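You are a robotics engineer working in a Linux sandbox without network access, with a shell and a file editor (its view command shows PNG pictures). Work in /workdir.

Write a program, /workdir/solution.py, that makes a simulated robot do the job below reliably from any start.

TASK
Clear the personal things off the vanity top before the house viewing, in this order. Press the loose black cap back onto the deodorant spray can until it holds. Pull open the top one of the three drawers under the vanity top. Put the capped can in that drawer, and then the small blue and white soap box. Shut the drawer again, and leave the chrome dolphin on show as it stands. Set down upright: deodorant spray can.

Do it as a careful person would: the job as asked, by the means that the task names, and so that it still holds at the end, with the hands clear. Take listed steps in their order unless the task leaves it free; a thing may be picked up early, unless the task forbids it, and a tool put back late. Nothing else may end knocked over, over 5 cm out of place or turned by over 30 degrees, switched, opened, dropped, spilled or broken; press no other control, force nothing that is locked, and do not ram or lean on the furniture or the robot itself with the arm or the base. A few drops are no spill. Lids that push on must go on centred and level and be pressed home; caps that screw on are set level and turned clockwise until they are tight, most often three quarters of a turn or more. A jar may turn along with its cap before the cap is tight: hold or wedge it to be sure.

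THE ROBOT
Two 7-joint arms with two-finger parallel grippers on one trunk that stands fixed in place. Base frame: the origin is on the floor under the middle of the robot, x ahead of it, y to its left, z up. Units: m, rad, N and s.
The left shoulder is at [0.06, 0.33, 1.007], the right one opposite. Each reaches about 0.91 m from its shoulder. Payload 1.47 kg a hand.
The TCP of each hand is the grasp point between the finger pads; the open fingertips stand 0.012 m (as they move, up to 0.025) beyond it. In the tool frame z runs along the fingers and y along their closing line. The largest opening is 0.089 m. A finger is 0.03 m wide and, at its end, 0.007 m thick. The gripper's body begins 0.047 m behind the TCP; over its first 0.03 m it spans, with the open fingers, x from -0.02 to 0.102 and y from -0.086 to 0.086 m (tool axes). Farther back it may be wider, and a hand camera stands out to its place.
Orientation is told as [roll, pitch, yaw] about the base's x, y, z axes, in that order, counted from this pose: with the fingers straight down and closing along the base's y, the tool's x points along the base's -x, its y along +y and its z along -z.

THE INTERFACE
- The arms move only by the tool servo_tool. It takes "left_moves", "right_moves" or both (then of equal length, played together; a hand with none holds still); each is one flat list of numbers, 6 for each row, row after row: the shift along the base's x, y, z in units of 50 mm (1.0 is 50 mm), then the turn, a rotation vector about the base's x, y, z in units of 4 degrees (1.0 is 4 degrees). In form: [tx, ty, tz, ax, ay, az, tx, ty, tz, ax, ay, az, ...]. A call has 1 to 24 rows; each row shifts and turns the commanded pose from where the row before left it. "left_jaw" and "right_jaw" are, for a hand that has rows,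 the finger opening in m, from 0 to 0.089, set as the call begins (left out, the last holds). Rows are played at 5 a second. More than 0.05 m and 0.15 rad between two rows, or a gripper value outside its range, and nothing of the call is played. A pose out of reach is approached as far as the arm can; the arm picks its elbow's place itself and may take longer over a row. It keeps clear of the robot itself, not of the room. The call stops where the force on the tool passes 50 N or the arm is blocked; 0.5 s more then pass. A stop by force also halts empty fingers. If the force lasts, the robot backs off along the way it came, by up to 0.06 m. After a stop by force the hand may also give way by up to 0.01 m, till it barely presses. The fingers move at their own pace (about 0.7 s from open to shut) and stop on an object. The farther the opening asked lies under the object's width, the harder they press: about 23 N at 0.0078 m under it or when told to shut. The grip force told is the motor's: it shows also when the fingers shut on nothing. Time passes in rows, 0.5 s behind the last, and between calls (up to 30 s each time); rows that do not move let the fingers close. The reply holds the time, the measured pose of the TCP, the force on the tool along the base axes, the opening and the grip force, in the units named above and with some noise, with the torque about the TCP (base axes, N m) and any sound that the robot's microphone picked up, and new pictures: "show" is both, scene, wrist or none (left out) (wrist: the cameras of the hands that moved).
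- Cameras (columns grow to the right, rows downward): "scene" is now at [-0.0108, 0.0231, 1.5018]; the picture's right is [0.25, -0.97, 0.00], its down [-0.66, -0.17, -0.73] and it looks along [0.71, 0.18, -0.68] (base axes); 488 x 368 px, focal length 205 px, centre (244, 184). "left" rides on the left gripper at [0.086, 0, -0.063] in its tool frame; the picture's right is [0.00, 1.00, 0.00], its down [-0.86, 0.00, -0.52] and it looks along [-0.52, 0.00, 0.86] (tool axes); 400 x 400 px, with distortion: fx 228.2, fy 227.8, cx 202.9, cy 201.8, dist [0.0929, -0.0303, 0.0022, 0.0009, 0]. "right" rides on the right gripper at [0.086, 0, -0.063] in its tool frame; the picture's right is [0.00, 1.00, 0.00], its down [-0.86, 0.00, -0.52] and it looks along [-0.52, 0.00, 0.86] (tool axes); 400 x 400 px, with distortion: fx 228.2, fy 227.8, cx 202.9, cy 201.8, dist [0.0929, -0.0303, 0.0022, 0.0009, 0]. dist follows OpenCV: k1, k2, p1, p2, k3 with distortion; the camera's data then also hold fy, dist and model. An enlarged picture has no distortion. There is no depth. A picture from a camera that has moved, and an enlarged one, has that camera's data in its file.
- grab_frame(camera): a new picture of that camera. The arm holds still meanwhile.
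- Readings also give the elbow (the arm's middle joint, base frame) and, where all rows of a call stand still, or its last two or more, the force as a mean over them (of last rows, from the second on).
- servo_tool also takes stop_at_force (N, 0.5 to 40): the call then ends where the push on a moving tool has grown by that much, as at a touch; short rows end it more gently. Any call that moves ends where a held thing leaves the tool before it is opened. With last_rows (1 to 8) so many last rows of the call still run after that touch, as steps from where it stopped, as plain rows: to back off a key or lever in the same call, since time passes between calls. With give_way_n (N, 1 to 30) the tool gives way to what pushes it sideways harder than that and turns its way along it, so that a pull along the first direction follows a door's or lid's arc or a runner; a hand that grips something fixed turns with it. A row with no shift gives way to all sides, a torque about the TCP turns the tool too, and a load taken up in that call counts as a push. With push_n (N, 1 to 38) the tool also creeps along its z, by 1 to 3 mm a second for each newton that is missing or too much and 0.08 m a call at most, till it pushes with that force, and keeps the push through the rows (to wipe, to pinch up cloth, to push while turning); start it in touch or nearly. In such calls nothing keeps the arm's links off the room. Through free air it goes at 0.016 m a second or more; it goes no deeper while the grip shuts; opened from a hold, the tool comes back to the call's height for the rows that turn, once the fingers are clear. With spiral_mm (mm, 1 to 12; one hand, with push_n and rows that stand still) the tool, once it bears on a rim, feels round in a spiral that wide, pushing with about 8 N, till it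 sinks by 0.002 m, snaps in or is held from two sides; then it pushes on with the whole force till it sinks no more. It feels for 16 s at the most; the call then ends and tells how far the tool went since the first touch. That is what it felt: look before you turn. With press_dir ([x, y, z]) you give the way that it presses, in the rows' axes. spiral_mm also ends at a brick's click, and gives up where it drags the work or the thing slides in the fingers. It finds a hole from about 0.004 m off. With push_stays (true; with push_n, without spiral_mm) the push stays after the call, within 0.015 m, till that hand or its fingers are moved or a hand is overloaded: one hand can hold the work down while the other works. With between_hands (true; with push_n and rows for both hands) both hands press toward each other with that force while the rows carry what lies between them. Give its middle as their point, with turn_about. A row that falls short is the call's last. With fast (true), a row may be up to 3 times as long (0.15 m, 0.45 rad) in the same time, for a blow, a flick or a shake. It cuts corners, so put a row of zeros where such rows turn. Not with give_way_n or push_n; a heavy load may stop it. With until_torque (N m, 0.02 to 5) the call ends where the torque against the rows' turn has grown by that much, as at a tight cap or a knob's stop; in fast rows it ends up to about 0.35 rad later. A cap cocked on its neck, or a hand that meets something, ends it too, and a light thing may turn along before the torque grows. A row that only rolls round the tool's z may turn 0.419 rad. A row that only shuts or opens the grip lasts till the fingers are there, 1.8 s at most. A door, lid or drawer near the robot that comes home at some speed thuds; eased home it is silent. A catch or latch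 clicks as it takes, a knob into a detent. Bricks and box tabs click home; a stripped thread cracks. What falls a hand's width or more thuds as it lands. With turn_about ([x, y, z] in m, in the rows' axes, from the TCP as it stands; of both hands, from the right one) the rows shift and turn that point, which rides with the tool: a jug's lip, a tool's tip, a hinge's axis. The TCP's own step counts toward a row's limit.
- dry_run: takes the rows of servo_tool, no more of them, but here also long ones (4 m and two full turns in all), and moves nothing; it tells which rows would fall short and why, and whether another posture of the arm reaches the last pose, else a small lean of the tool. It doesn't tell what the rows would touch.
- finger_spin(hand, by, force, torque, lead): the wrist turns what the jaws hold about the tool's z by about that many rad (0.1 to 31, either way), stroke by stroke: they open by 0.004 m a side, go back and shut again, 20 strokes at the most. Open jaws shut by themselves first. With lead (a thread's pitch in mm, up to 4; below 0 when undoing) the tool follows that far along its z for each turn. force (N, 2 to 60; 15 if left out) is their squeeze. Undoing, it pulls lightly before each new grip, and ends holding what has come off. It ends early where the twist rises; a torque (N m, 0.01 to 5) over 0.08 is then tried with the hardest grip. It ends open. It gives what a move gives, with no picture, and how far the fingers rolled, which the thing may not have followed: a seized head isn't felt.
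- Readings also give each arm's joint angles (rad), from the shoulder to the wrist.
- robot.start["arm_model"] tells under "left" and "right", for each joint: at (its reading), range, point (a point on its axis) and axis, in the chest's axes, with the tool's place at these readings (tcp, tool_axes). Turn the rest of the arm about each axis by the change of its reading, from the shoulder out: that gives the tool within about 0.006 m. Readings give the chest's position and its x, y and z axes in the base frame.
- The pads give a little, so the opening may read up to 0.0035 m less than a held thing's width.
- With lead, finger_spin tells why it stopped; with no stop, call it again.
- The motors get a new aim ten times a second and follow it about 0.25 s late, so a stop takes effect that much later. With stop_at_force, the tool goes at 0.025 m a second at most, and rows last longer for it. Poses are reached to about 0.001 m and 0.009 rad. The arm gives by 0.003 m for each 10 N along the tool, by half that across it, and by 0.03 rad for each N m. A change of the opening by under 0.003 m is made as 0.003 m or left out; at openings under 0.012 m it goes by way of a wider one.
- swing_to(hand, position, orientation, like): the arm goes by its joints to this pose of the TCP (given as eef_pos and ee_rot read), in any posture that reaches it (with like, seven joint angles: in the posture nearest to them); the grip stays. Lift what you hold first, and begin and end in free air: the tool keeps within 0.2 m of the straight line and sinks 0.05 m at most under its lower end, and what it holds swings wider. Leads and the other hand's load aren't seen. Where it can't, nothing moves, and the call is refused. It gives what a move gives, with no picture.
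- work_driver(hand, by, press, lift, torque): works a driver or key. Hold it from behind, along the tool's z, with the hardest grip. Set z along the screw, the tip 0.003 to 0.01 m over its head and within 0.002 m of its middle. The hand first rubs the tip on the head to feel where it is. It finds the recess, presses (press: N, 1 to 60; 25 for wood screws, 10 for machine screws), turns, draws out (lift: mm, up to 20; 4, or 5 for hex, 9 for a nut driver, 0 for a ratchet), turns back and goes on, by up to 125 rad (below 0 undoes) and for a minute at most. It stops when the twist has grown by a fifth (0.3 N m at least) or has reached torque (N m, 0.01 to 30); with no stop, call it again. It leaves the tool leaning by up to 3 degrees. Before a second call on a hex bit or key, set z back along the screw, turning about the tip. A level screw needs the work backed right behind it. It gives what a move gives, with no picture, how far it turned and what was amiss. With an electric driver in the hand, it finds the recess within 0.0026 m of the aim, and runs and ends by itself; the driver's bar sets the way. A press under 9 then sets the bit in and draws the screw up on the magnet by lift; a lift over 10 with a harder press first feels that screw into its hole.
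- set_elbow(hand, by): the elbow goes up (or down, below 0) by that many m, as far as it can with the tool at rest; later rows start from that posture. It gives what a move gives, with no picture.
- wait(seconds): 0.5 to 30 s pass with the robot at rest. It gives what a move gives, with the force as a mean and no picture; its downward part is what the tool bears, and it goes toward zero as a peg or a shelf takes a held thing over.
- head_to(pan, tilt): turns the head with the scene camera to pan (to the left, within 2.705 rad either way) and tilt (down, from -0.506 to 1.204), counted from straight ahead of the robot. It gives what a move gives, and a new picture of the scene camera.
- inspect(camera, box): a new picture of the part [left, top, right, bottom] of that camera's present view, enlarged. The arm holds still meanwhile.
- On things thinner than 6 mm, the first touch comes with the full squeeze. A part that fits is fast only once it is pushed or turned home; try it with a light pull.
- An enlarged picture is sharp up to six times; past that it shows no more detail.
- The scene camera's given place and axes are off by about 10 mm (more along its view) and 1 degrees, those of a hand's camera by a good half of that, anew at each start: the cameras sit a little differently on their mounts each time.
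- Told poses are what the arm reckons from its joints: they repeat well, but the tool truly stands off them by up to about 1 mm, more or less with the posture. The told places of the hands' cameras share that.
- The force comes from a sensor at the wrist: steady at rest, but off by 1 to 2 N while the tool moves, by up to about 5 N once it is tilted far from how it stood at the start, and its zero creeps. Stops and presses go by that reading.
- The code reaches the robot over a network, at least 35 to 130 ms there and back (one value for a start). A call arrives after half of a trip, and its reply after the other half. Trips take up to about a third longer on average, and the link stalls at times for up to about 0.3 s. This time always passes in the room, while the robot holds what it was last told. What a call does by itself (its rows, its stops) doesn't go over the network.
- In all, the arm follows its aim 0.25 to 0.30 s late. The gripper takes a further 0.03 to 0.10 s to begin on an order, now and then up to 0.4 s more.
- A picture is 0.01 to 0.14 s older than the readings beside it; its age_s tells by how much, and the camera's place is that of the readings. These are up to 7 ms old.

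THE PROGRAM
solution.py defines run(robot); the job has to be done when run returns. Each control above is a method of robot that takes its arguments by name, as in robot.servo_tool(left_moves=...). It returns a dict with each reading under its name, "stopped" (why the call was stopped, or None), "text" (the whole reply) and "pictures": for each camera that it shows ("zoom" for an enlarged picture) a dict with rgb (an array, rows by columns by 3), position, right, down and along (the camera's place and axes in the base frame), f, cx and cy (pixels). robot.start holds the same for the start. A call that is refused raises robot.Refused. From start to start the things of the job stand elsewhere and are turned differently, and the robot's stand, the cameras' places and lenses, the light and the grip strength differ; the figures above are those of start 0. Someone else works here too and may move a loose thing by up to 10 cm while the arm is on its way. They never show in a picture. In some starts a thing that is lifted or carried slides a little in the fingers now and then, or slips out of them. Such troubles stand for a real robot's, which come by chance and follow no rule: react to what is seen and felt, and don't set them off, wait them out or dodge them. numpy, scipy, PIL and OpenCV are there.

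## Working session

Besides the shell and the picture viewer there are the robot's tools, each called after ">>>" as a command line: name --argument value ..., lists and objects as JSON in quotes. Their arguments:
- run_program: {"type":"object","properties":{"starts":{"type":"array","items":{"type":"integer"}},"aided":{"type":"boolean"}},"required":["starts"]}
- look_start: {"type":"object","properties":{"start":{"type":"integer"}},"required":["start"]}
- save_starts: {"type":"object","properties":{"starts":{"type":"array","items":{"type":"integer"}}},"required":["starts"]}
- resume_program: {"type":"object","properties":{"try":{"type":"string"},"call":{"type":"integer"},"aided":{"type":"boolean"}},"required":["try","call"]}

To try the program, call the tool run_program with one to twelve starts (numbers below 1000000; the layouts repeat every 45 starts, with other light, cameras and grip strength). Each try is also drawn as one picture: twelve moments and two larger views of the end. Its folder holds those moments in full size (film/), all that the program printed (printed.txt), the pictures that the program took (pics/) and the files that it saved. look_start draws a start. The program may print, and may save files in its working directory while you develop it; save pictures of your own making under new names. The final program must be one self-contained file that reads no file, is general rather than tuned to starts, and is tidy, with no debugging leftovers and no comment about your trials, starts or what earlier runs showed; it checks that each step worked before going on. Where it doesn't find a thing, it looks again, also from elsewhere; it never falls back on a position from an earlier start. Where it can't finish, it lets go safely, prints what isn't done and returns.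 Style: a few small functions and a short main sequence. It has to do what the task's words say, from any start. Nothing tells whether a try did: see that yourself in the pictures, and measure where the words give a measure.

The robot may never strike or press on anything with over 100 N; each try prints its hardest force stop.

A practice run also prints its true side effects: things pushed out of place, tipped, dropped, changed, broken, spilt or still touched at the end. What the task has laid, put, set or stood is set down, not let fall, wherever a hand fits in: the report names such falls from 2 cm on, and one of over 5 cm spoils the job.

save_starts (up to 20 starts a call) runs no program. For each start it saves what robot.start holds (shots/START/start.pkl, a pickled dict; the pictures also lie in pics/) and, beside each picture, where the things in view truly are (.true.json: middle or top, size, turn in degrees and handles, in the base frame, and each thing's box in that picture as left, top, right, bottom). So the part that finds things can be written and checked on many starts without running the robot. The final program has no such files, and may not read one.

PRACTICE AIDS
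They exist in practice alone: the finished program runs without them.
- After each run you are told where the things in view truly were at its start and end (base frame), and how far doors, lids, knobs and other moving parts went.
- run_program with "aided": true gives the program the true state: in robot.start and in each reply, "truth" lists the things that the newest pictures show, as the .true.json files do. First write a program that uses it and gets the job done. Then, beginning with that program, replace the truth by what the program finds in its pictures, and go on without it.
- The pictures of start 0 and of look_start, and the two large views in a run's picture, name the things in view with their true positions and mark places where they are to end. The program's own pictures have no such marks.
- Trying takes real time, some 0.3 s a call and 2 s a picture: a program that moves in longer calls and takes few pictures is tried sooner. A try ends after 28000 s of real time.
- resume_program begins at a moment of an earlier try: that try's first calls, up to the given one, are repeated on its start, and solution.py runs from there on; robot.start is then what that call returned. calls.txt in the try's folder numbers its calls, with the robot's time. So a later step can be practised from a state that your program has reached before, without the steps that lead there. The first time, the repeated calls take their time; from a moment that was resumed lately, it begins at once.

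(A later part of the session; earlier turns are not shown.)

```bash
cd /workdir && sed -n 220,440p src/d_plan.py
```

```text
        offsets = middle(name, goals[::6]) - middle(name, pose)
        return offsets, costs[::6] + self.awkwardness(name, spread_over(offsets, pose[None]))

    def rolling_strokes(self, name):
        """Short strokes for a lying round thing; their costs count the whole way to where it can be taken."""
        room, pose = self.room, self.room.things[name]
        leans = abs(pose[2, 2]) > 0.25
        slides, rolls = np.meshgrid([0.0] if leans else np.arange(-8, 9) * 0.02, np.arange(-16, 17) * 0.01)
        axes = turn(z=heading(pose[:3, 2]))[:3, :2].T
        ends = spread_over(np.dstack([slides, rolls]).reshape(-1, 2) @ axes, pose[None])
        depth = middle(name, np.linalg.inv(room.vanity) @ ends)[:, 0].reshape(rolls.shape)

        def scrapes(poses):
            spare = np.minimum(clearance(name, poses, room.walls()), clearance(name, poses, room.loose((name,))) - 0.006)
            return 300 * np.maximum(0.002 - spare, 0).reshape(rolls.shape)

        here = (slides == 0) & (rolls == 0)
        tolls = 0.2 + scrapes(ends) + (0 if in_drawer(pose) else 100 * (depth < 0.06))
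        ways = spread_costs(np.where(here, 0, np.inf), tolls)
        goals = (ways <= np.percentile(ways, 35)) & ~here
        costs = np.where(goals, 10 * np.abs(depth - (-0.1 if in_drawer(pose) else 0.12)), np.inf)
        costs[goals] += 3 * self.awkwardness(name, ends[goals.ravel()]) + tolls[goals]
        on_the_way = np.mean([scrapes(blend(ends, pose, part)) for part in (0, 0.25, 0.5, 0.75)], 0)
        costs = spread_costs(costs, tolls) + on_the_way * np.maximum(np.abs(slides) / 0.02, np.abs(rolls) / 0.01)
        short = (np.abs(slides) < 0.09) & (np.abs(rolls) < 0.025) & ~here
        return np.dstack([slides, rolls * np.where(slides, 1.2, 2)])[short] @ axes, 5 * costs[short]

    def drag(self, name, offsets, offset_costs):
        """The cheapest way to lay a fingertip on top of a thing and draw it along by one of the offsets."""
        pose = self.room.things[name]
        for place, way in self.drags:
            if np.linalg.norm(place - middle(name, pose)) < 0.008:
                offset_costs = offset_costs + 100 * np.maximum(unit(offsets) @ way, 0) ** 4
        touches = fingertip_poses(name, pose, offsets[np.argmin(offset_costs)])
        return cheapest(self.drag_with(hand, name, touches, offsets, offset_costs) for hand in HANDS)

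    def drag_with(self, hand, name, touches, offsets, offset_costs):
        pose, backs = self.room.things[name], shift(z=0.03) @ touches @ shift(z=-0.08)
        q, high, costs = self.approach(hand, touches, backs, 0.0, (name,))
        a, b = np.divmod(np.argsort(costs[:, None] + offset_costs, None)[:600], len(offsets))
        ends = touches[a]
        ends[:, :3, 3] += offsets[b]
        leaves = shift(z=0.03) @ ends @ shift(z=-0.08 * in_drawer(pose))
        loads = np.array([load_spheres(name, np.linalg.inv(pose) @ touch) for touch in touches[a]])
        q, costs = self.trace(hand, q[a], costs[a], [ends], 0.0, None if rolling(name, pose) else loads, (name,))
        _, costs = self.trace(hand, q, costs, [leaves, at_height(leaves, FREE_Z)], 0.0, skip=(name,))
        k = np.argmin(costs + offset_costs[b])
        return Plan(costs[k] + offset_costs[b[k]], hand, high[a[k]],
                    dict(back=backs[a[k]], touch=touches[a[k]], end=ends[k], leave=leaves[k]))

    def slide(self, target):
        """The grip, on the knob or on the rim of its front, that takes the drawer nearest to the target."""
        knob = [turn(x=roll) @ aim((-0.004, 0, 0), np.pi, tilt)
                for roll in np.arange(-1.2, 1.3, 0.2) for tilt in (-0.6, -0.75, -0.95)]
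        rim = [aim((0.031, y, 0.088), azimuth, tilt) for y in (-0.1, -0.05, 0, 0.05, 0.1)
               for azimuth in (np.pi / 2, -np.pi / 2) for tilt in (-0.4, 0, 0.4)]
        return cheapest(self.slide_with(hand, np.array(holds), aside, target)
                        for hand in HANDS for holds, aside in ((knob, -0.012), (rim, 0.0)))

    def slide_with(self, hand, holds, aside, target):
        room, was = self.room, self.room.out
        away = shift(aside) @ holds @ shift(z=-0.045)
        grip, back = room.knob() @ holds, room.knob() @ away
        q, high, costs = self.approach(hand, grip, back, 0.06)
        stages = []
        for out in np.linspace(was, target, int(2 + abs(target - was) / 0.02))[1:]:
            room.slide_to(out)
            q, costs = self.trace(hand, q, costs, [room.knob() @ holds], 0.04, skip=("drawer",))
            stages.append((out, q, costs))
        plan = None
        for out, q, costs in reversed(stages):
            room.slide_to(out)
            leave = room.knob() @ away
            costs = self.trace(hand, q, costs, [leave, at_height(leave, FREE_Z)], 0.06)[1]
            k = np.argmin(costs)
            if np.isfinite(costs[k]):
                plan = Plan(costs[k] + 100 * abs(target - out), hand, high[k],
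                            dict(back=back[k], grip=grip[k], end=room.knob() @ holds[k], leave=leave[k]))
                break
        room.slide_to(was)
        return plan


def lean(tools):
    """How far the fingers lean from straight down; positive with the camera on top."""
    return np.arctan2(tools[..., 2, 0], -tools[..., 2, 2])


def stand_off(tools):
    """The poses, drawn back level so that the camera sees past a held cap what lay under it."""
    back = unit(tools[..., :3, 0] * (1, 1, 0)) * (0.05 + 0.055 * np.maximum(lean(tools), 0))[..., None]
    return shifted(tools, -back)


def round_holds(name, pose):
    """Tool poses relative to a round thing: near its top if it stands, along it or by its ends if it lies."""
    if lying(pose):
        heights = SIZES[name][2] / 2 + np.array([0] if name == "cap" else [-0.05, 0, 0.03, 0.055])
        holds = np.array([aim((0, 0, z), 0, tilt, roll) @ shift(z=-0.015 * np.sin(tilt))
                          for z in heights for tilt in np.arange(0, np.pi, 0.15) for roll in (0, np.pi)])
        if name == "cap":
            ends = [shift(z=CAP_H / 2) @ turn(z=tilt) @ turn(y=np.pi / 2) @ turn(z=way * np.pi / 2) @ shift(z=-0.012)
                    for tilt in (-0.4, 0, 0.4) for way in (1, -1)]
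            holds = np.concatenate([holds, ends])
        palm = hand_spheres(JAW[name])[hand_spheres(JAW[name])[:, 2] < -0.05]
        spare = distance(apply(holds, palm[:, :3]), thing_solid(name, np.eye(4))) - palm[:, 3]
        return holds[spare.min(1) > 0.004]
    point = summit(name, pose) - (0, 0, {"cap": 0.01, "capped can": 0.03, "can": 0.047}[name])
    holds = [aim(point, heading(pose[:3, 0]), abs(tilt), np.pi * (tilt < 0)) for tilt in TILTS]
    return np.linalg.inv(pose) @ np.array(holds)


def grips(name, pose):
    """Tool poses relative to the thing, and for each way to take it the number of one and its pose."""
    if name in ROUND:
        holds, turns = round_holds(name, pose), FINE_TURNS if lying(pose) else TURNS
        picks = (pose @ turns)[None] @ holds[:, None]
        return holds, np.repeat(np.arange(len(holds)), len(turns)), picks.reshape(-1, 4, 4)
    point = foot(name, pose) + (0, 0, max(height(name, pose) / 2, 0.029))
    level = [k for k in range(3) if abs(pose[2, k]) < 0.7]
    long = max(level, key=lambda k: SIZES[name][k])
    picks = np.array([aim(point, heading(way * pose[:3, long]), tilt) for way in (1, -1) for tilt in TILTS])
    return np.linalg.inv(pose) @ picks, np.arange(len(picks)), picks


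def load_spheres(name, hold):
    """Spheres in the tool frame that fill a held thing."""
    x, y, z = SIZES[name]
    if name == "soap box":
        spheres = [(a * (x / 2 - 0.01), b * (y / 2 - 0.01), z / 2, 0.013) for a in (-1, 0, 1) for b in (-1, 1)]
    else:
        spheres = [(0, 0, h, RADIUS + 0.001) for h in np.linspace(0.022, z - 0.021, 5)]
    spheres = np.array(spheres)
    return np.column_stack([apply(np.linalg.inv(hold), spheres[:, :3]), spheres[:, 3]])


def next_stances(name, pose):
    """How to set a thing down, best first: the soap box as it lies, a round thing as near upright as can be."""
    if name == "soap box":
        return [resting(name, turn(z=-heading(pose[:3, int(abs(pose[2, 0]) > 0.7)])) @ pose)]
    tips = [0] if upright(pose) else [0, np.pi / 2] if pose[2, 2] > -0.7 else [np.pi / 2, np.pi]
    return [resting(name, turn(y=tip)) for tip in tips]


def clearance(name, poses, others):
    """How far a thing at each of the poses stays from the other solids."""
    spheres = load_spheres(name, np.eye(4))
    gaps = [(distance(apply(poses, spheres[:, :3]), body) - spheres[:, 3]).min(1) for body in others]
    return np.min([np.ones(len(poses))] + gaps, 0)


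def free_spots(name, stance, feet, others):
    """Poses at the feet, turned all ways, that stay clear of the other solids, and by how far."""
    goals = (np.array(feet)[:, None] @ TURNS @ stance).reshape(-1, 4, 4)
    spare = clearance(name, goals, others)
    return goals[spare > 0.006], spare[spare > 0.006]


def emptiest(room, name):
    """The point over the drawer's open floor that is farthest from its walls, the overhang and other things."""
    points = grid(np.arange(0.08, 0.25, 0.005), np.arange(-0.15, 0.15, 0.005), [FLOOR_Z + 0.01])
    gaps = [distance(apply(room.drawer(), points), body) for body in room.walls() + room.loose((name,))]
    gaps = np.maximum(gaps + [room.out - points[:, 0]], 0.001)
    return apply(room.drawer(), points[np.argmin((gaps ** -4).sum(0))])


def drawer_spots(room, name):
    """Poses on the drawer's floor or, for the soap box, on what lies there; the costs keep a gap for the soap."""
    others = room.walls() + room.loose((name,))
    feet = [room.drawer() @ shift(x, y, FLOOR_Z) for x in np.arange(0.1, max(room.out - 0.03, 0.121), 0.02)
            for y in np.arange(-0.135, 0.14, 0.03)]
    raised = [shift(z=0.03) @ pose for pose in feet] * (name == "soap box")
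    stance = next_stances(name, room.things[name])[0]
    goals, spare = free_spots(name, stance, feet + raised, others)
    costs = np.maximum(1 - spare / 0.03, 0) ** 2 + 5 * (goals[:, 2, 3] - stance[2, 3] > FLOOR_Z + 0.01)
    if name != "soap box" and not in_drawer(room.things.get("soap box", room.vanity @ shift(z=TOP_Z))):
        gaps, widths = free_spots("soap box", np.eye(4), feet, others)
        for widest in gaps[np.argsort(widths)[-1:]]:
            costs += 25 * np.maximum(0.2 - np.linalg.norm(goals[:, :3, 3] - widest[:3, 3], axis=1), 0)
    return goals, costs


def brink(room, poses):
    """The cost of handling a thing that can roll so close to the top's edge."""
    return 30 * np.maximum(0.14 - (np.linalg.inv(room.vanity) @ poses)[:, 0, 3], 0)


def handy_spots(room, name, stance, arms):
    """Free poses on the front of the top, and costs that favour those near a shoulder."""
    xs = (0.11, 0.15) if lying(stance) else (0.07, 0.12, 0.17) if name in ROUND else (0.06, 0.12)
    feet = [room.vanity @ shift(x, y, TOP_Z) for x in xs for y in np.arange(-0.36, 0.2, 0.06)]
    goals, spare = free_spots(name, stance, feet, room.loose((name,)))
    reach = np.min([np.linalg.norm(goals[:, :2, 3] - arm.shoulder[:2], axis=1) for arm in arms.values()], 0)
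    far = np.linalg.norm(goals[:, :3, 3] - room.knob()[:3, 3], axis=1)
    costs = 3 * np.maximum(1 - spare / 0.08, 0) ** 2 + 20 * np.maximum(reach - 0.55, 0) + 2 * far
    if name in ROUND:
        costs += 3 * np.abs(goals[:, :3, 2] @ room.vanity[:3, 1]) if lying(stance) else brink(room, goals)
    return goals, costs - costs.min()


def spread_costs(costs, tolls):
    """For each cell of a map, the least sum of a cell's cost and the tolls on the way between the two."""
    for _ in costs:
        costs = np.minimum(costs, minimum_filter(costs, 3) + tolls)
    return costs


def fingertip_poses(name, pose, stroke):
    """Tool poses with a shut fingertip on top of a thing; on a can, at several places of its body."""
    points, tips = [summit(name, pose)], [FINGERTIP]
    if rolling(name, pose):
        side = turn(z=heading(pose[:3, 2]))[:3, 1]
        up = np.cross(pose[:3, 2], side)
        spots = apply(pose, grid([0], [0], [CAP_H / 2] if name == "cap" else (0.03, 0.075, 0.105))) + RADIUS * up
        points = [spot + lead * (stroke @ side) * side for spot in spots for lead in (-0.2, 0.1)]
        tips += [FINGERTIP @ turn(z=np.pi)] + [shift(0.007, 0, -0.025) @ turn(z=way * np.pi / 2) for way in (1, -1)]
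    return np.array([aim(point, heading(way), tilt) @ tip for point in points for way in TURNS[:, :3, 0]
                     for tilt in (0.3, 0.5, 0.8, 1.0, 1.15, 1.3) for tip in tips])
```

```bash
cd /workdir && cat src/g_job.py
```

```text
# ---------------------------------------------------------------- handling

Load = namedtuple("Load", "name hold")  # a held thing, and the tool's pose relative to it


class Hands:
    """Moves one hand at a time and remembers the way that it came, to back out along it."""

    def __init__(self, robot):
        self.body, self.room = Body(robot), Room()
        self.plan, self.eyes = Planner(self.body.arms, self.room), Eyes(self.body, self.room)
        self.hand, self.load, self.way_in, self.way_carried = "right", None, [], []

    def pose(self):
        return self.body.pose(self.hand)

    def move(self, goal, step=0.03, **options):
        """A straight move; returns why it was stopped, if it was."""
        stopped = self.body.move(self.hand, goal, step, **options)
        if self.load and (self.body.width(self.hand) < 0.02 or "left the tool" in (stopped or "")):
            name, self.load, self.way_in, self.way_carried = self.load.name, None, [], []
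            raise Slipped(f"the {name} slipped out of the fingers")
        return stopped

    def go(self, goal, step=0.03, slack=0.0, **options):
        """A straight move that must arrive; it may end at a touch only within the slack of the goal."""
        (self.way_carried if self.load else self.way_in).append(self.pose())
        stopped = self.move(goal, step, **options)
        if not stopped and 0.0015 < gap(self.pose(), goal) < 0.02:
            stopped = self.move(goal, step, **options)
        if gap(self.pose(), goal) > (slack if stopped else 0.006):
            self.plan.snags[self.hand].append(self.body.joints(self.hand))
            raise Failed(stopped or "a move fell short")
        if stopped:
            self.move(self.pose() @ shift(z=-0.003))

    def lower(self, pose, above):
        """Sink from above the pose to the first touch; returns how far over the pose that came."""
        self.go(shift(z=above) @ pose, 0.01, stop_at_force=6)
        touched = self.move(shift(z=-0.01) @ pose, 0.003, stop_at_force=2.5)
        if touched and self.pose()[2, 3] > pose[2, 3] + 0.006:
            touched = self.move(shift(z=-0.01) @ pose, 0.003, stop_at_force=4)
        return self.pose()[2, 3] - pose[2, 3] if touched else np.inf

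    def rise(self):
        self.way_in = []
        if self.pose()[2, 3] < FREE_Z - 0.01:
            self.move(at_height(self.pose(), FREE_Z))

    def swing(self, hand, q):
        for posture in self.plan.route(hand, self.body.joints(hand), q) if self.room.vanity is not None else [q]:
            self.body.swing(hand, posture)

    def park(self, hand):
        if self.body.joints(hand)[0] > -1.6:
            self.swing(hand, np.r_[-1.9, FOLDED, self.body.joints(hand)[6]])

    def arrive(self, plan, jaw=OPEN):
        """Bring the plan's hand to its first pose, with the other arm out of the way."""
        if plan is None:
            raise Failed("no way to reach it was found")
        self.rise()
        self.hand = plan.hand
        self.park(HANDS[plan.hand == "left"])
        self.swing(plan.hand, plan.posture)
        self.body.grip(plan.hand, jaw)
        self.go(plan.poses["back"])

    def release(self, jaw):
        self.load, self.way_in, self.way_carried = None, [], []
        self.body.grip(self.hand, jaw)

    def back_out(self):
        """Put what is held back where it came from, and raise the hand the way that it went in."""
        way_in, load = self.way_in, self.load
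        if load:
            pick, *way = self.way_carried
            for pose in way[::-1] + [shift(z=0.03) @ pick]:
                self.move(pose, 0.02, stop_at_force=10)
            self.move(shift(z=-0.01) @ pick, 0.003, stop_at_force=4)
            self.room.note(load.name, pick @ np.linalg.inv(load.hold))
            self.release(JAW[load.name])
        for pose in way_in[::-1]:
            self.move(pose, 0.02)
        self.rise()

    def take(self, name, plan):
        """Close in on a thing, looking at it on the way, grip it and lift it."""
        hold = plan and np.linalg.inv(self.room.things[name]) @ plan.poses["pick"]
        self.arrive(plan)
        pick = self.eyes.track(self.hand, name) @ hold
        self.body.grip(self.hand, JAW[name])
        self.go(pick @ shift(z=-0.06), 0.02)
        self.go(self.eyes.track(self.hand, name) @ hold, 0.01, slack=0.005, stop_at_force=4)
        if gap(self.eyes.track(self.hand, name) @ hold, self.pose()) > 0.01:
            raise Failed(f"the {name} is not between the fingers")
        across = 2 * RADIUS if name in ROUND and abs(hold[2, 1]) < 0.5 else np.abs(hold[:3, 1]) @ SIZES[name]
        if abs(self.body.grip(self.hand, 0.0) + 0.002 - across) > 0.007:
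            self.body.grip(self.hand, JAW[name])
            raise Failed(f"the fingers did not close on the {name}")
        self.load = Load(name, hold)
        del self.room.things[name]
        for pose in (shift(z=0.035) @ self.pose(), *plan.poses["way"][:-1]):
            if gap(pose, self.pose()) > 0.01:
                self.go(pose, 0.02)

    def set_on(self, plan, find_foot, slacks):
        """Carry the load over the point that find_foot gives and lower it until it stands there.

        A load that has slid down in the fingers touches early: each try allows one of the slacks for that.
        """
        name, hold = self.load
        for slack in slacks:
            self.go(plan.poses["way"][-1], 0.025)
            place = shift(*find_foot() - foot(name, plan.poses["place"] @ np.linalg.inv(hold))) @ plan.poses["place"]
            over = at_height(place, max(plan.poses["over"][2, 3], place[2, 3] + HOVER))
            self.go(over, 0.02)
            if self.lower(place, HOVER) < slack:
                return
            self.go(over, 0.02)
        raise Failed(f"the {name} did not come down where it should")

    def bring(self, name, plan):
        """Take a thing to the plan's goal and leave it there."""
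        self.take(name, plan)
        goal = plan.poses["goal"]
        self.set_on(plan, lambda: (*foot(name, goal)[:2], FLOOR_Z if in_drawer(goal) else TOP_Z), [0.048])
        leave = self.pose() @ np.linalg.inv(plan.poses["place"]) @ plan.poses["leave"]
        self.release(JAW[name])
        self.room.note(name, goal)
        self.move(leave, 0.02)
        self.move(shift(z=0.1) @ leave, 0.015)
        self.rise()

    def press(self, force, by=(0, 0, 0)):
        """Bear down with this force, draw the hand along if asked to, and take the weight off again."""
        count = int(1 + np.linalg.norm(by) / 0.005)
        rows = [np.zeros(6)] * 9 + [np.r_[by, 0, 0, 0] / count] * count
        self.body.play(self.hand, rows, push_n=force, press_dir=[0, 0, -1])
        self.body.play(self.hand, [(0, 0, force * 0.00025, 0, 0, 0)])

    def bear_on(self, name, plan, force):
        """Lay the shut fingertips on top of a thing, press on it and draw it along as planned."""
        hold = plan and np.linalg.inv(self.room.things[name]) @ plan.poses["touch"]
        self.arrive(plan)
        touch = self.eyes.track(self.hand, name) @ hold
        self.body.grip(self.hand, 0.0)
        if self.lower(touch, 0.025) > 0.008 + 0.015 * rolling(name, self.room.things[name]) and name != "cap":
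            raise Failed(f"the fingers did not meet the {name}")
        stroke = difference(plan.poses["touch"], plan.poses["end"])[0]
        self.plan.drags.append((middle(name, self.room.things[name]), unit(stroke)))
        self.press(force, stroke)
        self.move(shift(z=0.02) @ self.pose(), 0.02)
        self.move(plan.poses["leave"], 0.02)
        self.rise()

    def slide_drawer(self, target):
        """One stroke of the drawer toward the target; its last bit home goes by touch."""
        room, plan = self.room, self.plan.slide(target)
        self.arrive(plan, 0.06)
        self.go(plan.poses["grip"], 0.01, slack=0.012, stop_at_force=5)
        if not 0.012 < self.body.grip(self.hand, 0.0) < 0.036:
            self.body.grip(self.hand, 0.06)
            raise Failed("the fingers did not close on the drawer")
        first, stroke = self.pose(), room.pulled(plan.poses["grip"], plan.poses["end"])
        stroke = max(stroke, 0.012 - room.out)
        self.move(shift(*-stroke * room.vanity[:3, 0]) @ first, 0.01, give_way_n=5)
        if target == 0 and room.out + room.pulled(first, self.pose()) < 0.02:
            self.move(shift(*0.03 * room.vanity[:3, 0]) @ self.pose(), 0.0006, stop_at_force=5)
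        room.slide_to(room.out + room.pulled(first, self.pose()))
        leave = self.pose() @ np.linalg.inv(plan.poses["end"]) @ plan.poses["leave"]
        self.release(0.06)
        self.move(leave, 0.02)
        self.rise()


# ---------------------------------------------------------------- the job

class Job(Hands):
    """Each step looks first. It returns True once it sees its part done; else it does the next thing needed."""

    pressed_home, last_moved = False, None

    def survey(self, *enough):
        """Look over the top, from other sides too, until the dolphin and one set of things have been found."""
        room = self.room
        for k, (y, swerve) in enumerate(((-0.13, 0.0), (0.0, -0.6), (-0.25, 0.6))):
            self.arrive(self.plan.view(apply(room.vanity, (0.25, y, 0.92)), 0.5, room.ahead() + swerve, 0.85))
            if k == 0:
                room.things = {name: pose for name, pose in room.things.items() if in_drawer(pose) or name == "dolphin"}
            self.eyes.survey_top(self.hand)
            missing = min((set(names) - set(room.things) for names in enough), key=len)
            if not missing and "dolphin" in room.things:
                break
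        if missing:
            raise Lost("not found: " + ", ".join(missing))

    def look_closer(self, name, headings, tilt):
        """Examine a thing from close by, looking along whichever of the headings is handiest."""
        pose = self.room.things[name]
        self.arrive(cheapest(self.plan.view(middle(name, pose), 0.3, way, tilt) for way in headings))
        self.eyes.examine(self.hand, name, pose, [name])

    def look_in_drawer(self, names):
        """Look into the drawer for those of the things that aren't on the top; at a fallen can also from the side."""
        room, left_at = self.room, self.room.things.get("capped can", np.eye(4))
        names = [name for name in names if name not in room.things or in_drawer(room.things[name])]
        point = apply(room.drawer(), (0.03 + room.out / 2, 0, FLOOR_Z))
        for tilt in (0.35, 0.65):
            self.arrive(self.plan.view(point, 0.55, room.ahead(), tilt))
            for name in names:
                room.things.pop(name, None)
            self.eyes.survey_drawer(self.hand, names)
            names = [name for name in names if name not in room.things]
            if not names:
                break
        can = room.things.get("capped can", left_at)
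        if gap(can, left_at) > 0.01:
            side = np.sign((middle("capped can", can) - point) @ room.vanity[:3, 1])
            self.look_closer("capped can", [room.ahead() + side * np.pi / 2], 0.8)

    def look_at_drawers(self):
        self.arrive(self.plan.view(self.room.knob()[:3, 3], 0.4, self.room.ahead(), 0.75))

    def bring_near(self, name, direct=None):
        """Set a thing down at a handier place on the top, unless the direct plan is as good; or draw it along."""
        pose = self.room.things[name]
        if name == "cap" and lying(pose):
            self.look_closer(name, [heading(way * pose[:3, 2]) for way in (1, -1)], 0.95)
        for stance in next_stances(name, self.room.things[name]):
            plan = self.plan.set_aside(name, stance)
            if direct and not (plan and plan.cost < direct.cost and gap(plan.poses["goal"], pose) > 0.03):
                return self.bring(name, direct)
            if plan and (name != "soap box" or plan.cost < 4):
                return self.bring(name, plan)
        if rolling(name, pose):
            return self.bear_on(name, self.plan.drag(name, *self.plan.rolling_strokes(name)), 5)
        if height(name, pose) > 0.1:
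            raise Failed(f"the {name} is out of reach")
        self.bear_on(name, self.plan.drag(name, *self.plan.strokes(name)), 7)

    def find_drawers(self):
        for hand in HANDS:
            self.eyes.look(hand)
            self.park(hand)
        self.eyes.spot_vanity()
        self.look_at_drawers()
        self.eyes.measure_vanity(self.hand)
        return True

    def cap_can(self):
        self.survey(("can", "cap"), ("capped can",))
        things = self.room.things
        if "capped can" in things and self.pressed_home:
            return True
        self.pressed_home = False
        if "capped can" in things:
            self.bear_on("capped can", self.plan.drag("capped can", np.zeros((1, 3)), np.zeros(1)), 30)
            self.pressed_home = True
            return False
        for name in ("can", "cap"):
            if not upright(things[name]):
                return self.bring_near(name)
        plan = self.plan.carry("cap", things["can"] @ shift(z=CAP_SEAT) @ TURNS, np.zeros(len(TURNS)), "can")
        if plan is None:
            self.last_moved = "cap" if self.last_moved == "can" or self.room.place("cap")[0] > 0.2 else "can"
            return self.bring_near(self.last_moved)
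        self.take("cap", plan)
        self.body.heard = ""
        self.set_on(plan, lambda: apply(self.eyes.track(self.hand, "can", self.load), (0, 0, CAP_SEAT)), [0.006, 0.022])
        self.press(17)
        self.pressed_home = "snap" in self.body.heard
        self.release(JAW["cap"])
        self.room.note("capped can", things["can"])
        self.move(self.pose() @ shift(z=-0.07), 0.02)

    def open_drawer(self):
        if self.room.out > self.room.travel() - 0.012:
            return True
        self.slide_drawer(self.room.travel())

    def stow(self, *names):
        self.look_in_drawer(names)
        for name in names:
            pose = self.room.things.get(name)
            if pose is None or not in_drawer(pose):
                self.survey((name,))
            elif name == "soap box" or upright(pose):
                continue
            plan = self.plan.carry(name, *drawer_spots(self.room, name))
            if plan and (plan.cost < 5 or name in ROUND and upright(self.room.things[name])):
                return self.bring(name, plan)
            return self.bring_near(name, plan)
        return True

    def shut_drawer(self):
        if self.room.out < 0.01:
            self.look_at_drawers()
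            self.eyes.measure_drawer(self.hand)
            if self.room.out < 0.01:
                return True
        self.slide_drawer(0.0)

    def attempt(self, step, *arguments):
        """Repeat a step until it is done; after any trouble the hand first backs out."""
        patience = 8
        for _ in range(40):
            try:
                if step(*arguments):
                    return
            except (Failed, self.body.robot.Refused) as trouble:
                with suppress(Failed):
                    self.back_out()
                self.rise()
                patience -= getattr(trouble, "weight", 1)
                if patience <= 0:
                    raise Failed(trouble) from None
        raise Failed("no headway was made")


def run(robot):
    job = Job(robot)
    steps = [("find the drawers", job.find_drawers),
             ("cap the can", job.cap_can),
             ("open the drawer", job.open_drawer),
             ("put the can in", job.stow, "capped can"),
             ("put the soap box in", job.stow, "capped can", "soap box"),
             ("shut the drawer", job.shut_drawer)]
    for done, (_, *step) in enumerate(steps):
        try:
            job.attempt(*step)
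        except Failed as trouble:
            print(f"Not done ({trouble}):", ", ".join(what for what, *_ in steps[done:]))
            break
    job.rise()
```

```bash
cd /workdir && cat src/f_see.py src/f_eyes.py
```

```text
# ---------------------------------------------------------------- pictures

TCP_IN_CAMERA = shift(0, 0.041, 0.099)
Edges = namedtuple("Edges", "points along faces")  # samples, the stretch each stands for, the normals beside it


def blur(image, sigma):
    return cv2.GaussianBlur(image, (0, 0), sigma)


def sample(image, pixels):
    return map_coordinates(image, [pixels[..., 1] - 0.5, pixels[..., 0] - 0.5], order=1, mode="nearest")


def moved(step):
    """A hand camera's step from its told place: a shift, and a turn about the point between the fingers."""
    return shift(*step[:3]) @ TCP_IN_CAMERA @ turn(*step[3:]) @ np.linalg.inv(TCP_IN_CAMERA)


class View:
    """An undistorted picture with its camera's pose (x right, y down, z ahead)."""

    def __init__(self, picture, mount=np.eye(4)):
        self.pose = shift(*picture["position"])
        self.pose[:3, :3] = np.transpose([picture["right"], picture["down"], picture["along"]])
        self.pose = self.pose @ mount
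        self.f, self.centre = picture["f"], np.array([picture["cx"], picture["cy"]])
        self.rgb = blur(picture["rgb"].astype(np.float32), 0.8)
        self.gray, self.size = self.rgb.mean(2), np.array(self.rgb.shape[1::-1])
        self.clear = np.ones_like(self.gray)

    def shrunk(self, point, scale):
        """A copy with at most this many pixels per metre at the point."""
        small, factor = copy(self), min(scale / self.scale(point), 1.0)
        small.rgb, small.gray, small.clear = (
            cv2.resize(image, None, fx=factor, fy=factor, interpolation=cv2.INTER_AREA)
            for image in (self.rgb, self.gray, self.clear))
        small.f, small.centre, small.size = self.f * factor, self.centre * factor, self.size * factor
        return small

    def seen_after(self, step, pose):
        """Where a pose would seem to be if the camera were moved by this step."""
        return self.pose @ np.linalg.inv(self.pose @ moved(step)) @ pose

    def project(self, points):
        local = (points - self.pose[:3, 3]) @ self.pose[:3, :3]
        return local[..., :2] / np.maximum(local[..., 2:], 1e-3) * self.f + self.centre

    def scale(self, point):
        """Pixels per metre at a point."""
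        return self.f / max((point - self.pose[:3, 3]) @ self.pose[:3, 2], 1e-3)

    def frames(self, pixels):
        return ((pixels > 2) & (pixels < self.size - 2)).all(-1)

    def shows(self, pixels):
        return self.frames(pixels) & (sample(self.clear, pixels) > 0.9)

    def screened(self, points, solids, margin):
        """Which of the points have one of the solids within the margin of their line of sight."""
        rays = points + np.linspace(0.03, 0.9, 70)[:, None, None] * (self.pose[:3, 3] - points)
        return np.any([distance(rays, body).min(0) <= margin for body in solids], 0)

    def hide(self, centres, radii):
        """Leave out of account what these spheres cover."""
        for centre, radius in zip(centres, radii):
            if self.scale(centre) * radius < 0.5 * self.f:
                cv2.circle(self.clear, self.project(centre).astype(int).tolist(),
                           int(self.scale(centre) * radius * 1.1) + 2, 0, -1)

    def hide_thing(self, name, pose):
        x, y, z = SIZES[name]
        rim = TURNS[:, :3, 0] * RADIUS if name in ROUND else grid((-x / 2, x / 2), (-y / 2, y / 2), [0])
        pixels = self.project(apply(pose, np.vstack([rim - (0, 0, 0.002), rim + (0, 0, z)]) * (1.12, 1.12, 1)))
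        cv2.fillConvexPoly(self.clear, cv2.convexHull(pixels.clip(-9999, 9999).astype(np.int32)), 0)

    def outline(self, edges, poses):
        """Pixels and normals of the edges at the pose(s), and their lengths where they face the camera."""
        turned = np.swapaxes(poses[..., :3, :3], -1, -2)
        points = edges.points @ turned + poses[..., None, :3, 3]
        pixels = self.project(points)
        along = self.project(points + edges.along @ turned) - pixels
        sight = (self.pose[:3, 3] - points) @ poses[..., :3, :3]
        facing = ((sight[..., None, :] * edges.faces).sum(-1) >= 0).any(-1)
        return pixels, unit(along[..., ::-1] * (1, -1)), np.linalg.norm(along, axis=-1) * facing

    def step(self, pixels, normals):
        """How much the colour changes across the pixels."""
        change = [sample(plane, pixels + normals) - sample(plane, pixels - normals) for plane in self.rgb.T.swapaxes(1, 2)]
        return np.sqrt(np.mean(np.square(change), 0))

    def rise(self, pixels, normals):
        return sample(self.gray, pixels + 0.7 * normals) - sample(self.gray, pixels - 0.7 * normals)

    def groove(self, pixels, normals):
        sides = sample(self.gray, pixels + 2.5 * normals), sample(self.gray, pixels - 2.5 * normals)
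        return np.minimum(*sides) - sample(self.gray, pixels)


def segment(first, last, count, faces=((0, 0, 0), (0, 0, 0))):
    first, last = np.array(first, float), np.array(last, float)
    return Edges(first + (last - first) * (np.arange(count)[:, None] + 0.5) / count,
                 np.tile((last - first) / count, (count, 1)), np.tile(np.array(faces, float), (count, 1, 1)))


def joined(parts):
    return Edges(*map(np.concatenate, zip(*parts)))


def finger_edges():
    """The outline of the fully open fingers in the tool frame."""
    lines = [((0.01479, 0.0497, 0.01099), (0.01479, 0.047, 0.01099), 4),
             ((0.01, 0.0444, 0.01232), (-0.01, 0.0444, 0.01232), 10),
             ((-0.01585, 0.0444, 0.007), (-0.01585, 0.0444, -0.02), 10),
             ((0.01479, 0.05116, -0.005), (0.01479, 0.05116, 0.009), 10)]
    return joined([segment(b, a, count) for a, b, count in lines] +
                  [segment(np.multiply(a, (1, -1, 1)), np.multiply(b, (1, -1, 1)), count) for a, b, count in lines])


def fit(view, edges, pose_of, spread, reaches, response, least=3.0):
    """Small steps, expected within `spread`, that lay the edges at pose_of(steps) on those in the picture.

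    Also returns each sample's miss in pixels (infinite without an edge) and its length in view.
    """
    steps = np.zeros(len(spread))
    for reach in reaches:
        pixels, normals, lengths = view.outline(edges, pose_of(steps))
        lengths = lengths * view.shows(pixels)
        offsets = np.linspace(-reach, reach, 41)
        strength = response(pixels[:, None] + offsets[:, None] * normals[:, None], normals[:, None])
        best = (strength * (1 - 0.5 * (offsets / reach) ** 2)).argmax(1)[:, None]
        peak = np.take_along_axis(strength, best, 1)
        crest = np.maximum(strength - 0.6 * peak, 1e-9) * (np.abs(offsets - offsets[best]) < 2)
        targets = pixels + normals * (crest @ offsets / crest.sum(1))[:, None]
        weights = np.sqrt(lengths / (lengths.mean() + 1e-9)) * np.clip(peak[:, 0] / least - 1, 0, 1)

        def misses(trial):
            return ((view.project(apply(pose_of(trial), edges.points)) - targets) * normals).sum(1)

        def costs(trial):
            scaled = misses(trial) * weights * 6 / reach
            return np.r_[np.sign(scaled) * np.sqrt(np.log1p(scaled ** 2)), trial / spread]

        steps = least_squares(costs, steps, x_scale=spread, max_nfev=20).x
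    return steps, np.where(peak[:, 0] > least, np.abs(misses(steps)), np.inf), lengths


def measure_mount(view, tool):
    """How the hand's camera truly sits on its mount, from the open fingers in its picture; and a weight."""
    edges, smooth = finger_edges(), blur(np.log(view.gray + 15), 1.5)
    slips = grid(*[np.arange(-34, 35, 2)] * 2)[:, None]
    guesses = []
    for depth in np.arange(-0.018, 0.0181, 0.003):
        pixels, normals, _ = view.outline(edges, view.seen_after([0, 0, depth, 0, 0, 0], tool))
        outside, inside = (sample(smooth, pixels + slips + side * normals) for side in (3, -3))
        contrast = (outside - inside).mean(1)
        slip = slips[contrast.argmax(), 0] * (TCP_IN_CAMERA[2, 3] - depth) / view.f
        guesses.append((contrast.max(), *-slip, depth, 0, 0, 0))
    guess = np.array(max(guesses)[1:])
    step, misses, _ = fit(view, edges, lambda step: view.seen_after(guess + step, tool),
                          np.repeat([0.008, 0.007], 3), (6, 3, 2), view.rise)
    return guess + step, np.full(6, max(np.minimum(misses, 2).mean(), 0.08) ** -4)




# ---------------------------------------------------------------- looking

SURE = {"cap": 0.55, "can": 0.56, "capped can": 0.56, "soap box": 0.38, "dolphin": 0.2}  # least score of a match


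def best_match(maps, names, places, strictness, walls=()):
    """The name and pose of whichever thing shows best at one of the places; the pose is None if none does."""
    found = [(*clues.best(name, places, stance), name)
             for clues in maps for name in names for stance in stances(name)]
    score, pose, name = max(found, key=lambda match: match[0])
    if walls and name == "capped can" and score < 0.75 * strictness ** 2:
        leaning = maps[0].best_of(name, leaning_poses(name, places, walls), True)
        score, pose = leaning if leaning[0] > score + 0.05 else (score, pose)
    return name, pose if score > strictness * SURE[name] else None


class Eyes:
    """Takes pictures and enters what they show into the room."""

    def __init__(self, body, room):
        self.body, self.room = body, room
        self.lenses = {hand: View(body.state["pictures"][hand]) for hand in HANDS}
        self.tools = {hand: body.pose(hand) for hand in HANDS}
        self.mounts = {hand: [] for hand in HANDS}
        self.marked = np.zeros(FLOOR_CELLS.shape[:2], bool)

    def mount(self, hand):
        steps, weights = zip(*self.mounts[hand])
        return np.average(steps, 0, weights)

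    def look(self, hand, points=None):
        """A hand camera's whole view, or the part of it that holds the points, enlarged."""
        lens, tool = self.lenses[hand], self.body.pose(hand)
        box = np.r_[0, 0, lens.size]
        if points is not None:
            pixels = lens.project(apply(self.tools[hand] @ np.linalg.inv(tool), points))
            half = np.clip(np.ptp(pixels, axis=0).max() / 2, 34, lens.size.min() / 2)
            centre = np.clip((pixels.min(0) + pixels.max(0)) / 2, half, lens.size - half)
            box = np.r_[centre - half, centre + half]
        picture = self.body.call("inspect", camera=hand, box=box.round().astype(int).tolist())["pictures"]["zoom"]
        if points is None and (self.body.width(hand) > OPEN - 0.001 or not self.mounts[hand]):
            self.mounts[hand].append(measure_mount(View(picture), tool))
        view, spheres = View(picture, moved(self.mount(hand))), hand_spheres(self.body.width(hand))
        view.hide(apply(tool, spheres[:, :3]), spheres[:, 3])
        return view

    def spot_vanity(self):
        """Find the vanity roughly with the head's camera."""
        places = grid(np.arange(0.2, 1.0, 0.005), np.arange(-0.8, 0.8, 0.005), [0])
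        for pan, tilt in ((-0.22, 0.8), (0.3, 0.85), (-0.7, 0.85), (0.0, 1.0)):
            view = View(self.body.call("head_to", pan=pan, tilt=tilt)["pictures"]["scene"])
            self.room.vanity = find_vanity(view, places, np.arange(-1.3, 1.3, 0.03))
            if self.room.vanity is not None:
                return
        raise Failed("the drawers were not found")

    def measure_vanity(self, hand):
        room, view = self.room, self.look(hand)
        pose = find_vanity(view, around(room.vanity[:3, 3], 0.08, 0.003), room.ahead() + np.arange(-0.15, 0.15, 0.015))
        if pose is None:
            raise Failed("the drawers were not made out from close by")
        room.vanity, trim = square_up(view, pose)
        self.mounts[hand].append((self.mount(hand) + trim, np.array([0, 0, 0, 1e5, 1e5, 0])))

    def measure_drawer(self, hand):
        """Read off its knob how far out the nearly shut drawer is."""
        view, knob, outs = self.look(hand), self.room.vanity @ shift(z=KNOB_Z[0]), np.arange(-0.02, 0.1, 0.001)
        gold = golden(view, 0.03 * view.scale(knob[:3, 3]))
        self.room.slide_to(outs[sample(gold, view.project(apply(knob, np.outer(outs, (-1, 0, 0))))).argmax()])

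    def examine(self, hand, name, pose, names):
        """Look closely where a thing seems to be; note which of the names it is and how it rests."""
        view = self.look(hand, middle(name, pose) + grid(*[(-1, 1)] * 3) * (max(SIZES[name]) / 2 + 0.015))
        for other in set(self.room.things) - set(names) - {"dolphin"} if name == "dolphin" else ():
            view.hide_thing(other, self.room.things[other])
        walls = self.room.walls() * (name == "capped can" and in_drawer(pose))
        places = around(foot(name, pose), *(0.048, 0.004) if walls else (0.018, 0.003))
        name, pose = best_match([Clues(view, pose[:3, 3])], names, places, 1, walls)
        if pose is not None:
            pose = refine(view, name, pose, bool(walls) and lying(pose))
            self.room.note(name, which_way_up(view, pose) if name == "cap" else pose)

    def search(self, hand, maps, places, kinds, walls=()):
        """Pick out one kind of thing after another, leaving aside what the earlier ones cover."""
        for names in kinds:
            name, pose = best_match(maps, names, places, 0.75, walls)
            if pose is not None:
                self.examine(hand, name, pose, names)
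            for name in set(names) & set(self.room.things):
                for clues in maps:
                    clues.view.hide_thing(name, self.room.things[name])

    def survey_top(self, hand):
        vanity, things = self.room.vanity, self.room.things
        halves = [apply(vanity, grid((0, 0.42), ys, (TOP_Z, TOP_Z + 0.04))) for ys in ((-0.58, -0.08), (-0.18, 0.29))]
        maps = [Clues(self.look(hand, corners), corners.mean(0)) for corners in halves]
        places = apply(vanity, grid(np.arange(0.012, 0.425, 0.004), np.arange(-0.58, 0.28, 0.004), [TOP_Z]))
        stowed = {name for name, pose in things.items() if in_drawer(pose)}
        self.search(hand, maps, places, [names for names in (("can", "capped can"), ("soap box",)) if not stowed & set(names)])
        self.search(hand, maps, places, [("dolphin",)] if "capped can" in things else [("cap",), ("dolphin",)])

    def survey_drawer(self, hand, names):
        """Find the named things in the drawer, and whatever else lies on its floor."""
        room, drawer = self.room, self.room.drawer()
        view = self.look(hand, apply(drawer, grid((0.03, room.out + 0.03), (-0.21, 0.21), (FLOOR_Z, 0.78))))
        places = apply(drawer, grid(np.arange(0.07, 0.37, 0.005), np.arange(-0.16, 0.161, 0.005), [FLOOR_Z]))
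        self.search(hand, [Clues(view, places.mean(0))], places, [(name,) for name in names], room.walls())
        room.brushes = []
        seen, marked = find_clutter(view, drawer, room.solids())
        self.marked = np.where(seen, marked, self.marked)
        room.brushes = clutter_solids(self.marked)

    def track(self, hand, name, load=None):
        """The pose of a thing that the hand is close to; where it can be seen, it must be about where it was."""
        view, old = self.look(hand), self.room.things[name]
        if load:
            view.hide_thing(load.name, self.body.pose(hand) @ np.linalg.inv(load.hold))
        parts = apply(old, shape(name, 1.0).points) + (0, 0, 0.004)
        view.hide(parts[view.screened(parts, self.room.walls(), 0.0)], [0.01] * len(parts))
        clues = Clues(view, middle(name, old))
        if clues.in_sight(name, old) < 0.6:
            return old
        turns = spins([0] if name in ROUND and not lying(old) else np.arange(-0.45, 0.5, 0.09)) @ resting(name, old)
        score, pose = clues.best(name, around(foot(name, old), 0.012, 0.003), turns[4:-4] if len(turns) > 1 else turns)
        rival, _ = clues.best(name, around(foot(name, old), 0.045, 0.003), turns)
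        if score < max(0.75 * SURE[name] * clues.in_sight(name, old), rival - 0.2):
            raise Failed(f"the {name} is no longer where it was")
        self.room.note(name, refine(view, name, pose))
        return self.room.things[name]
```

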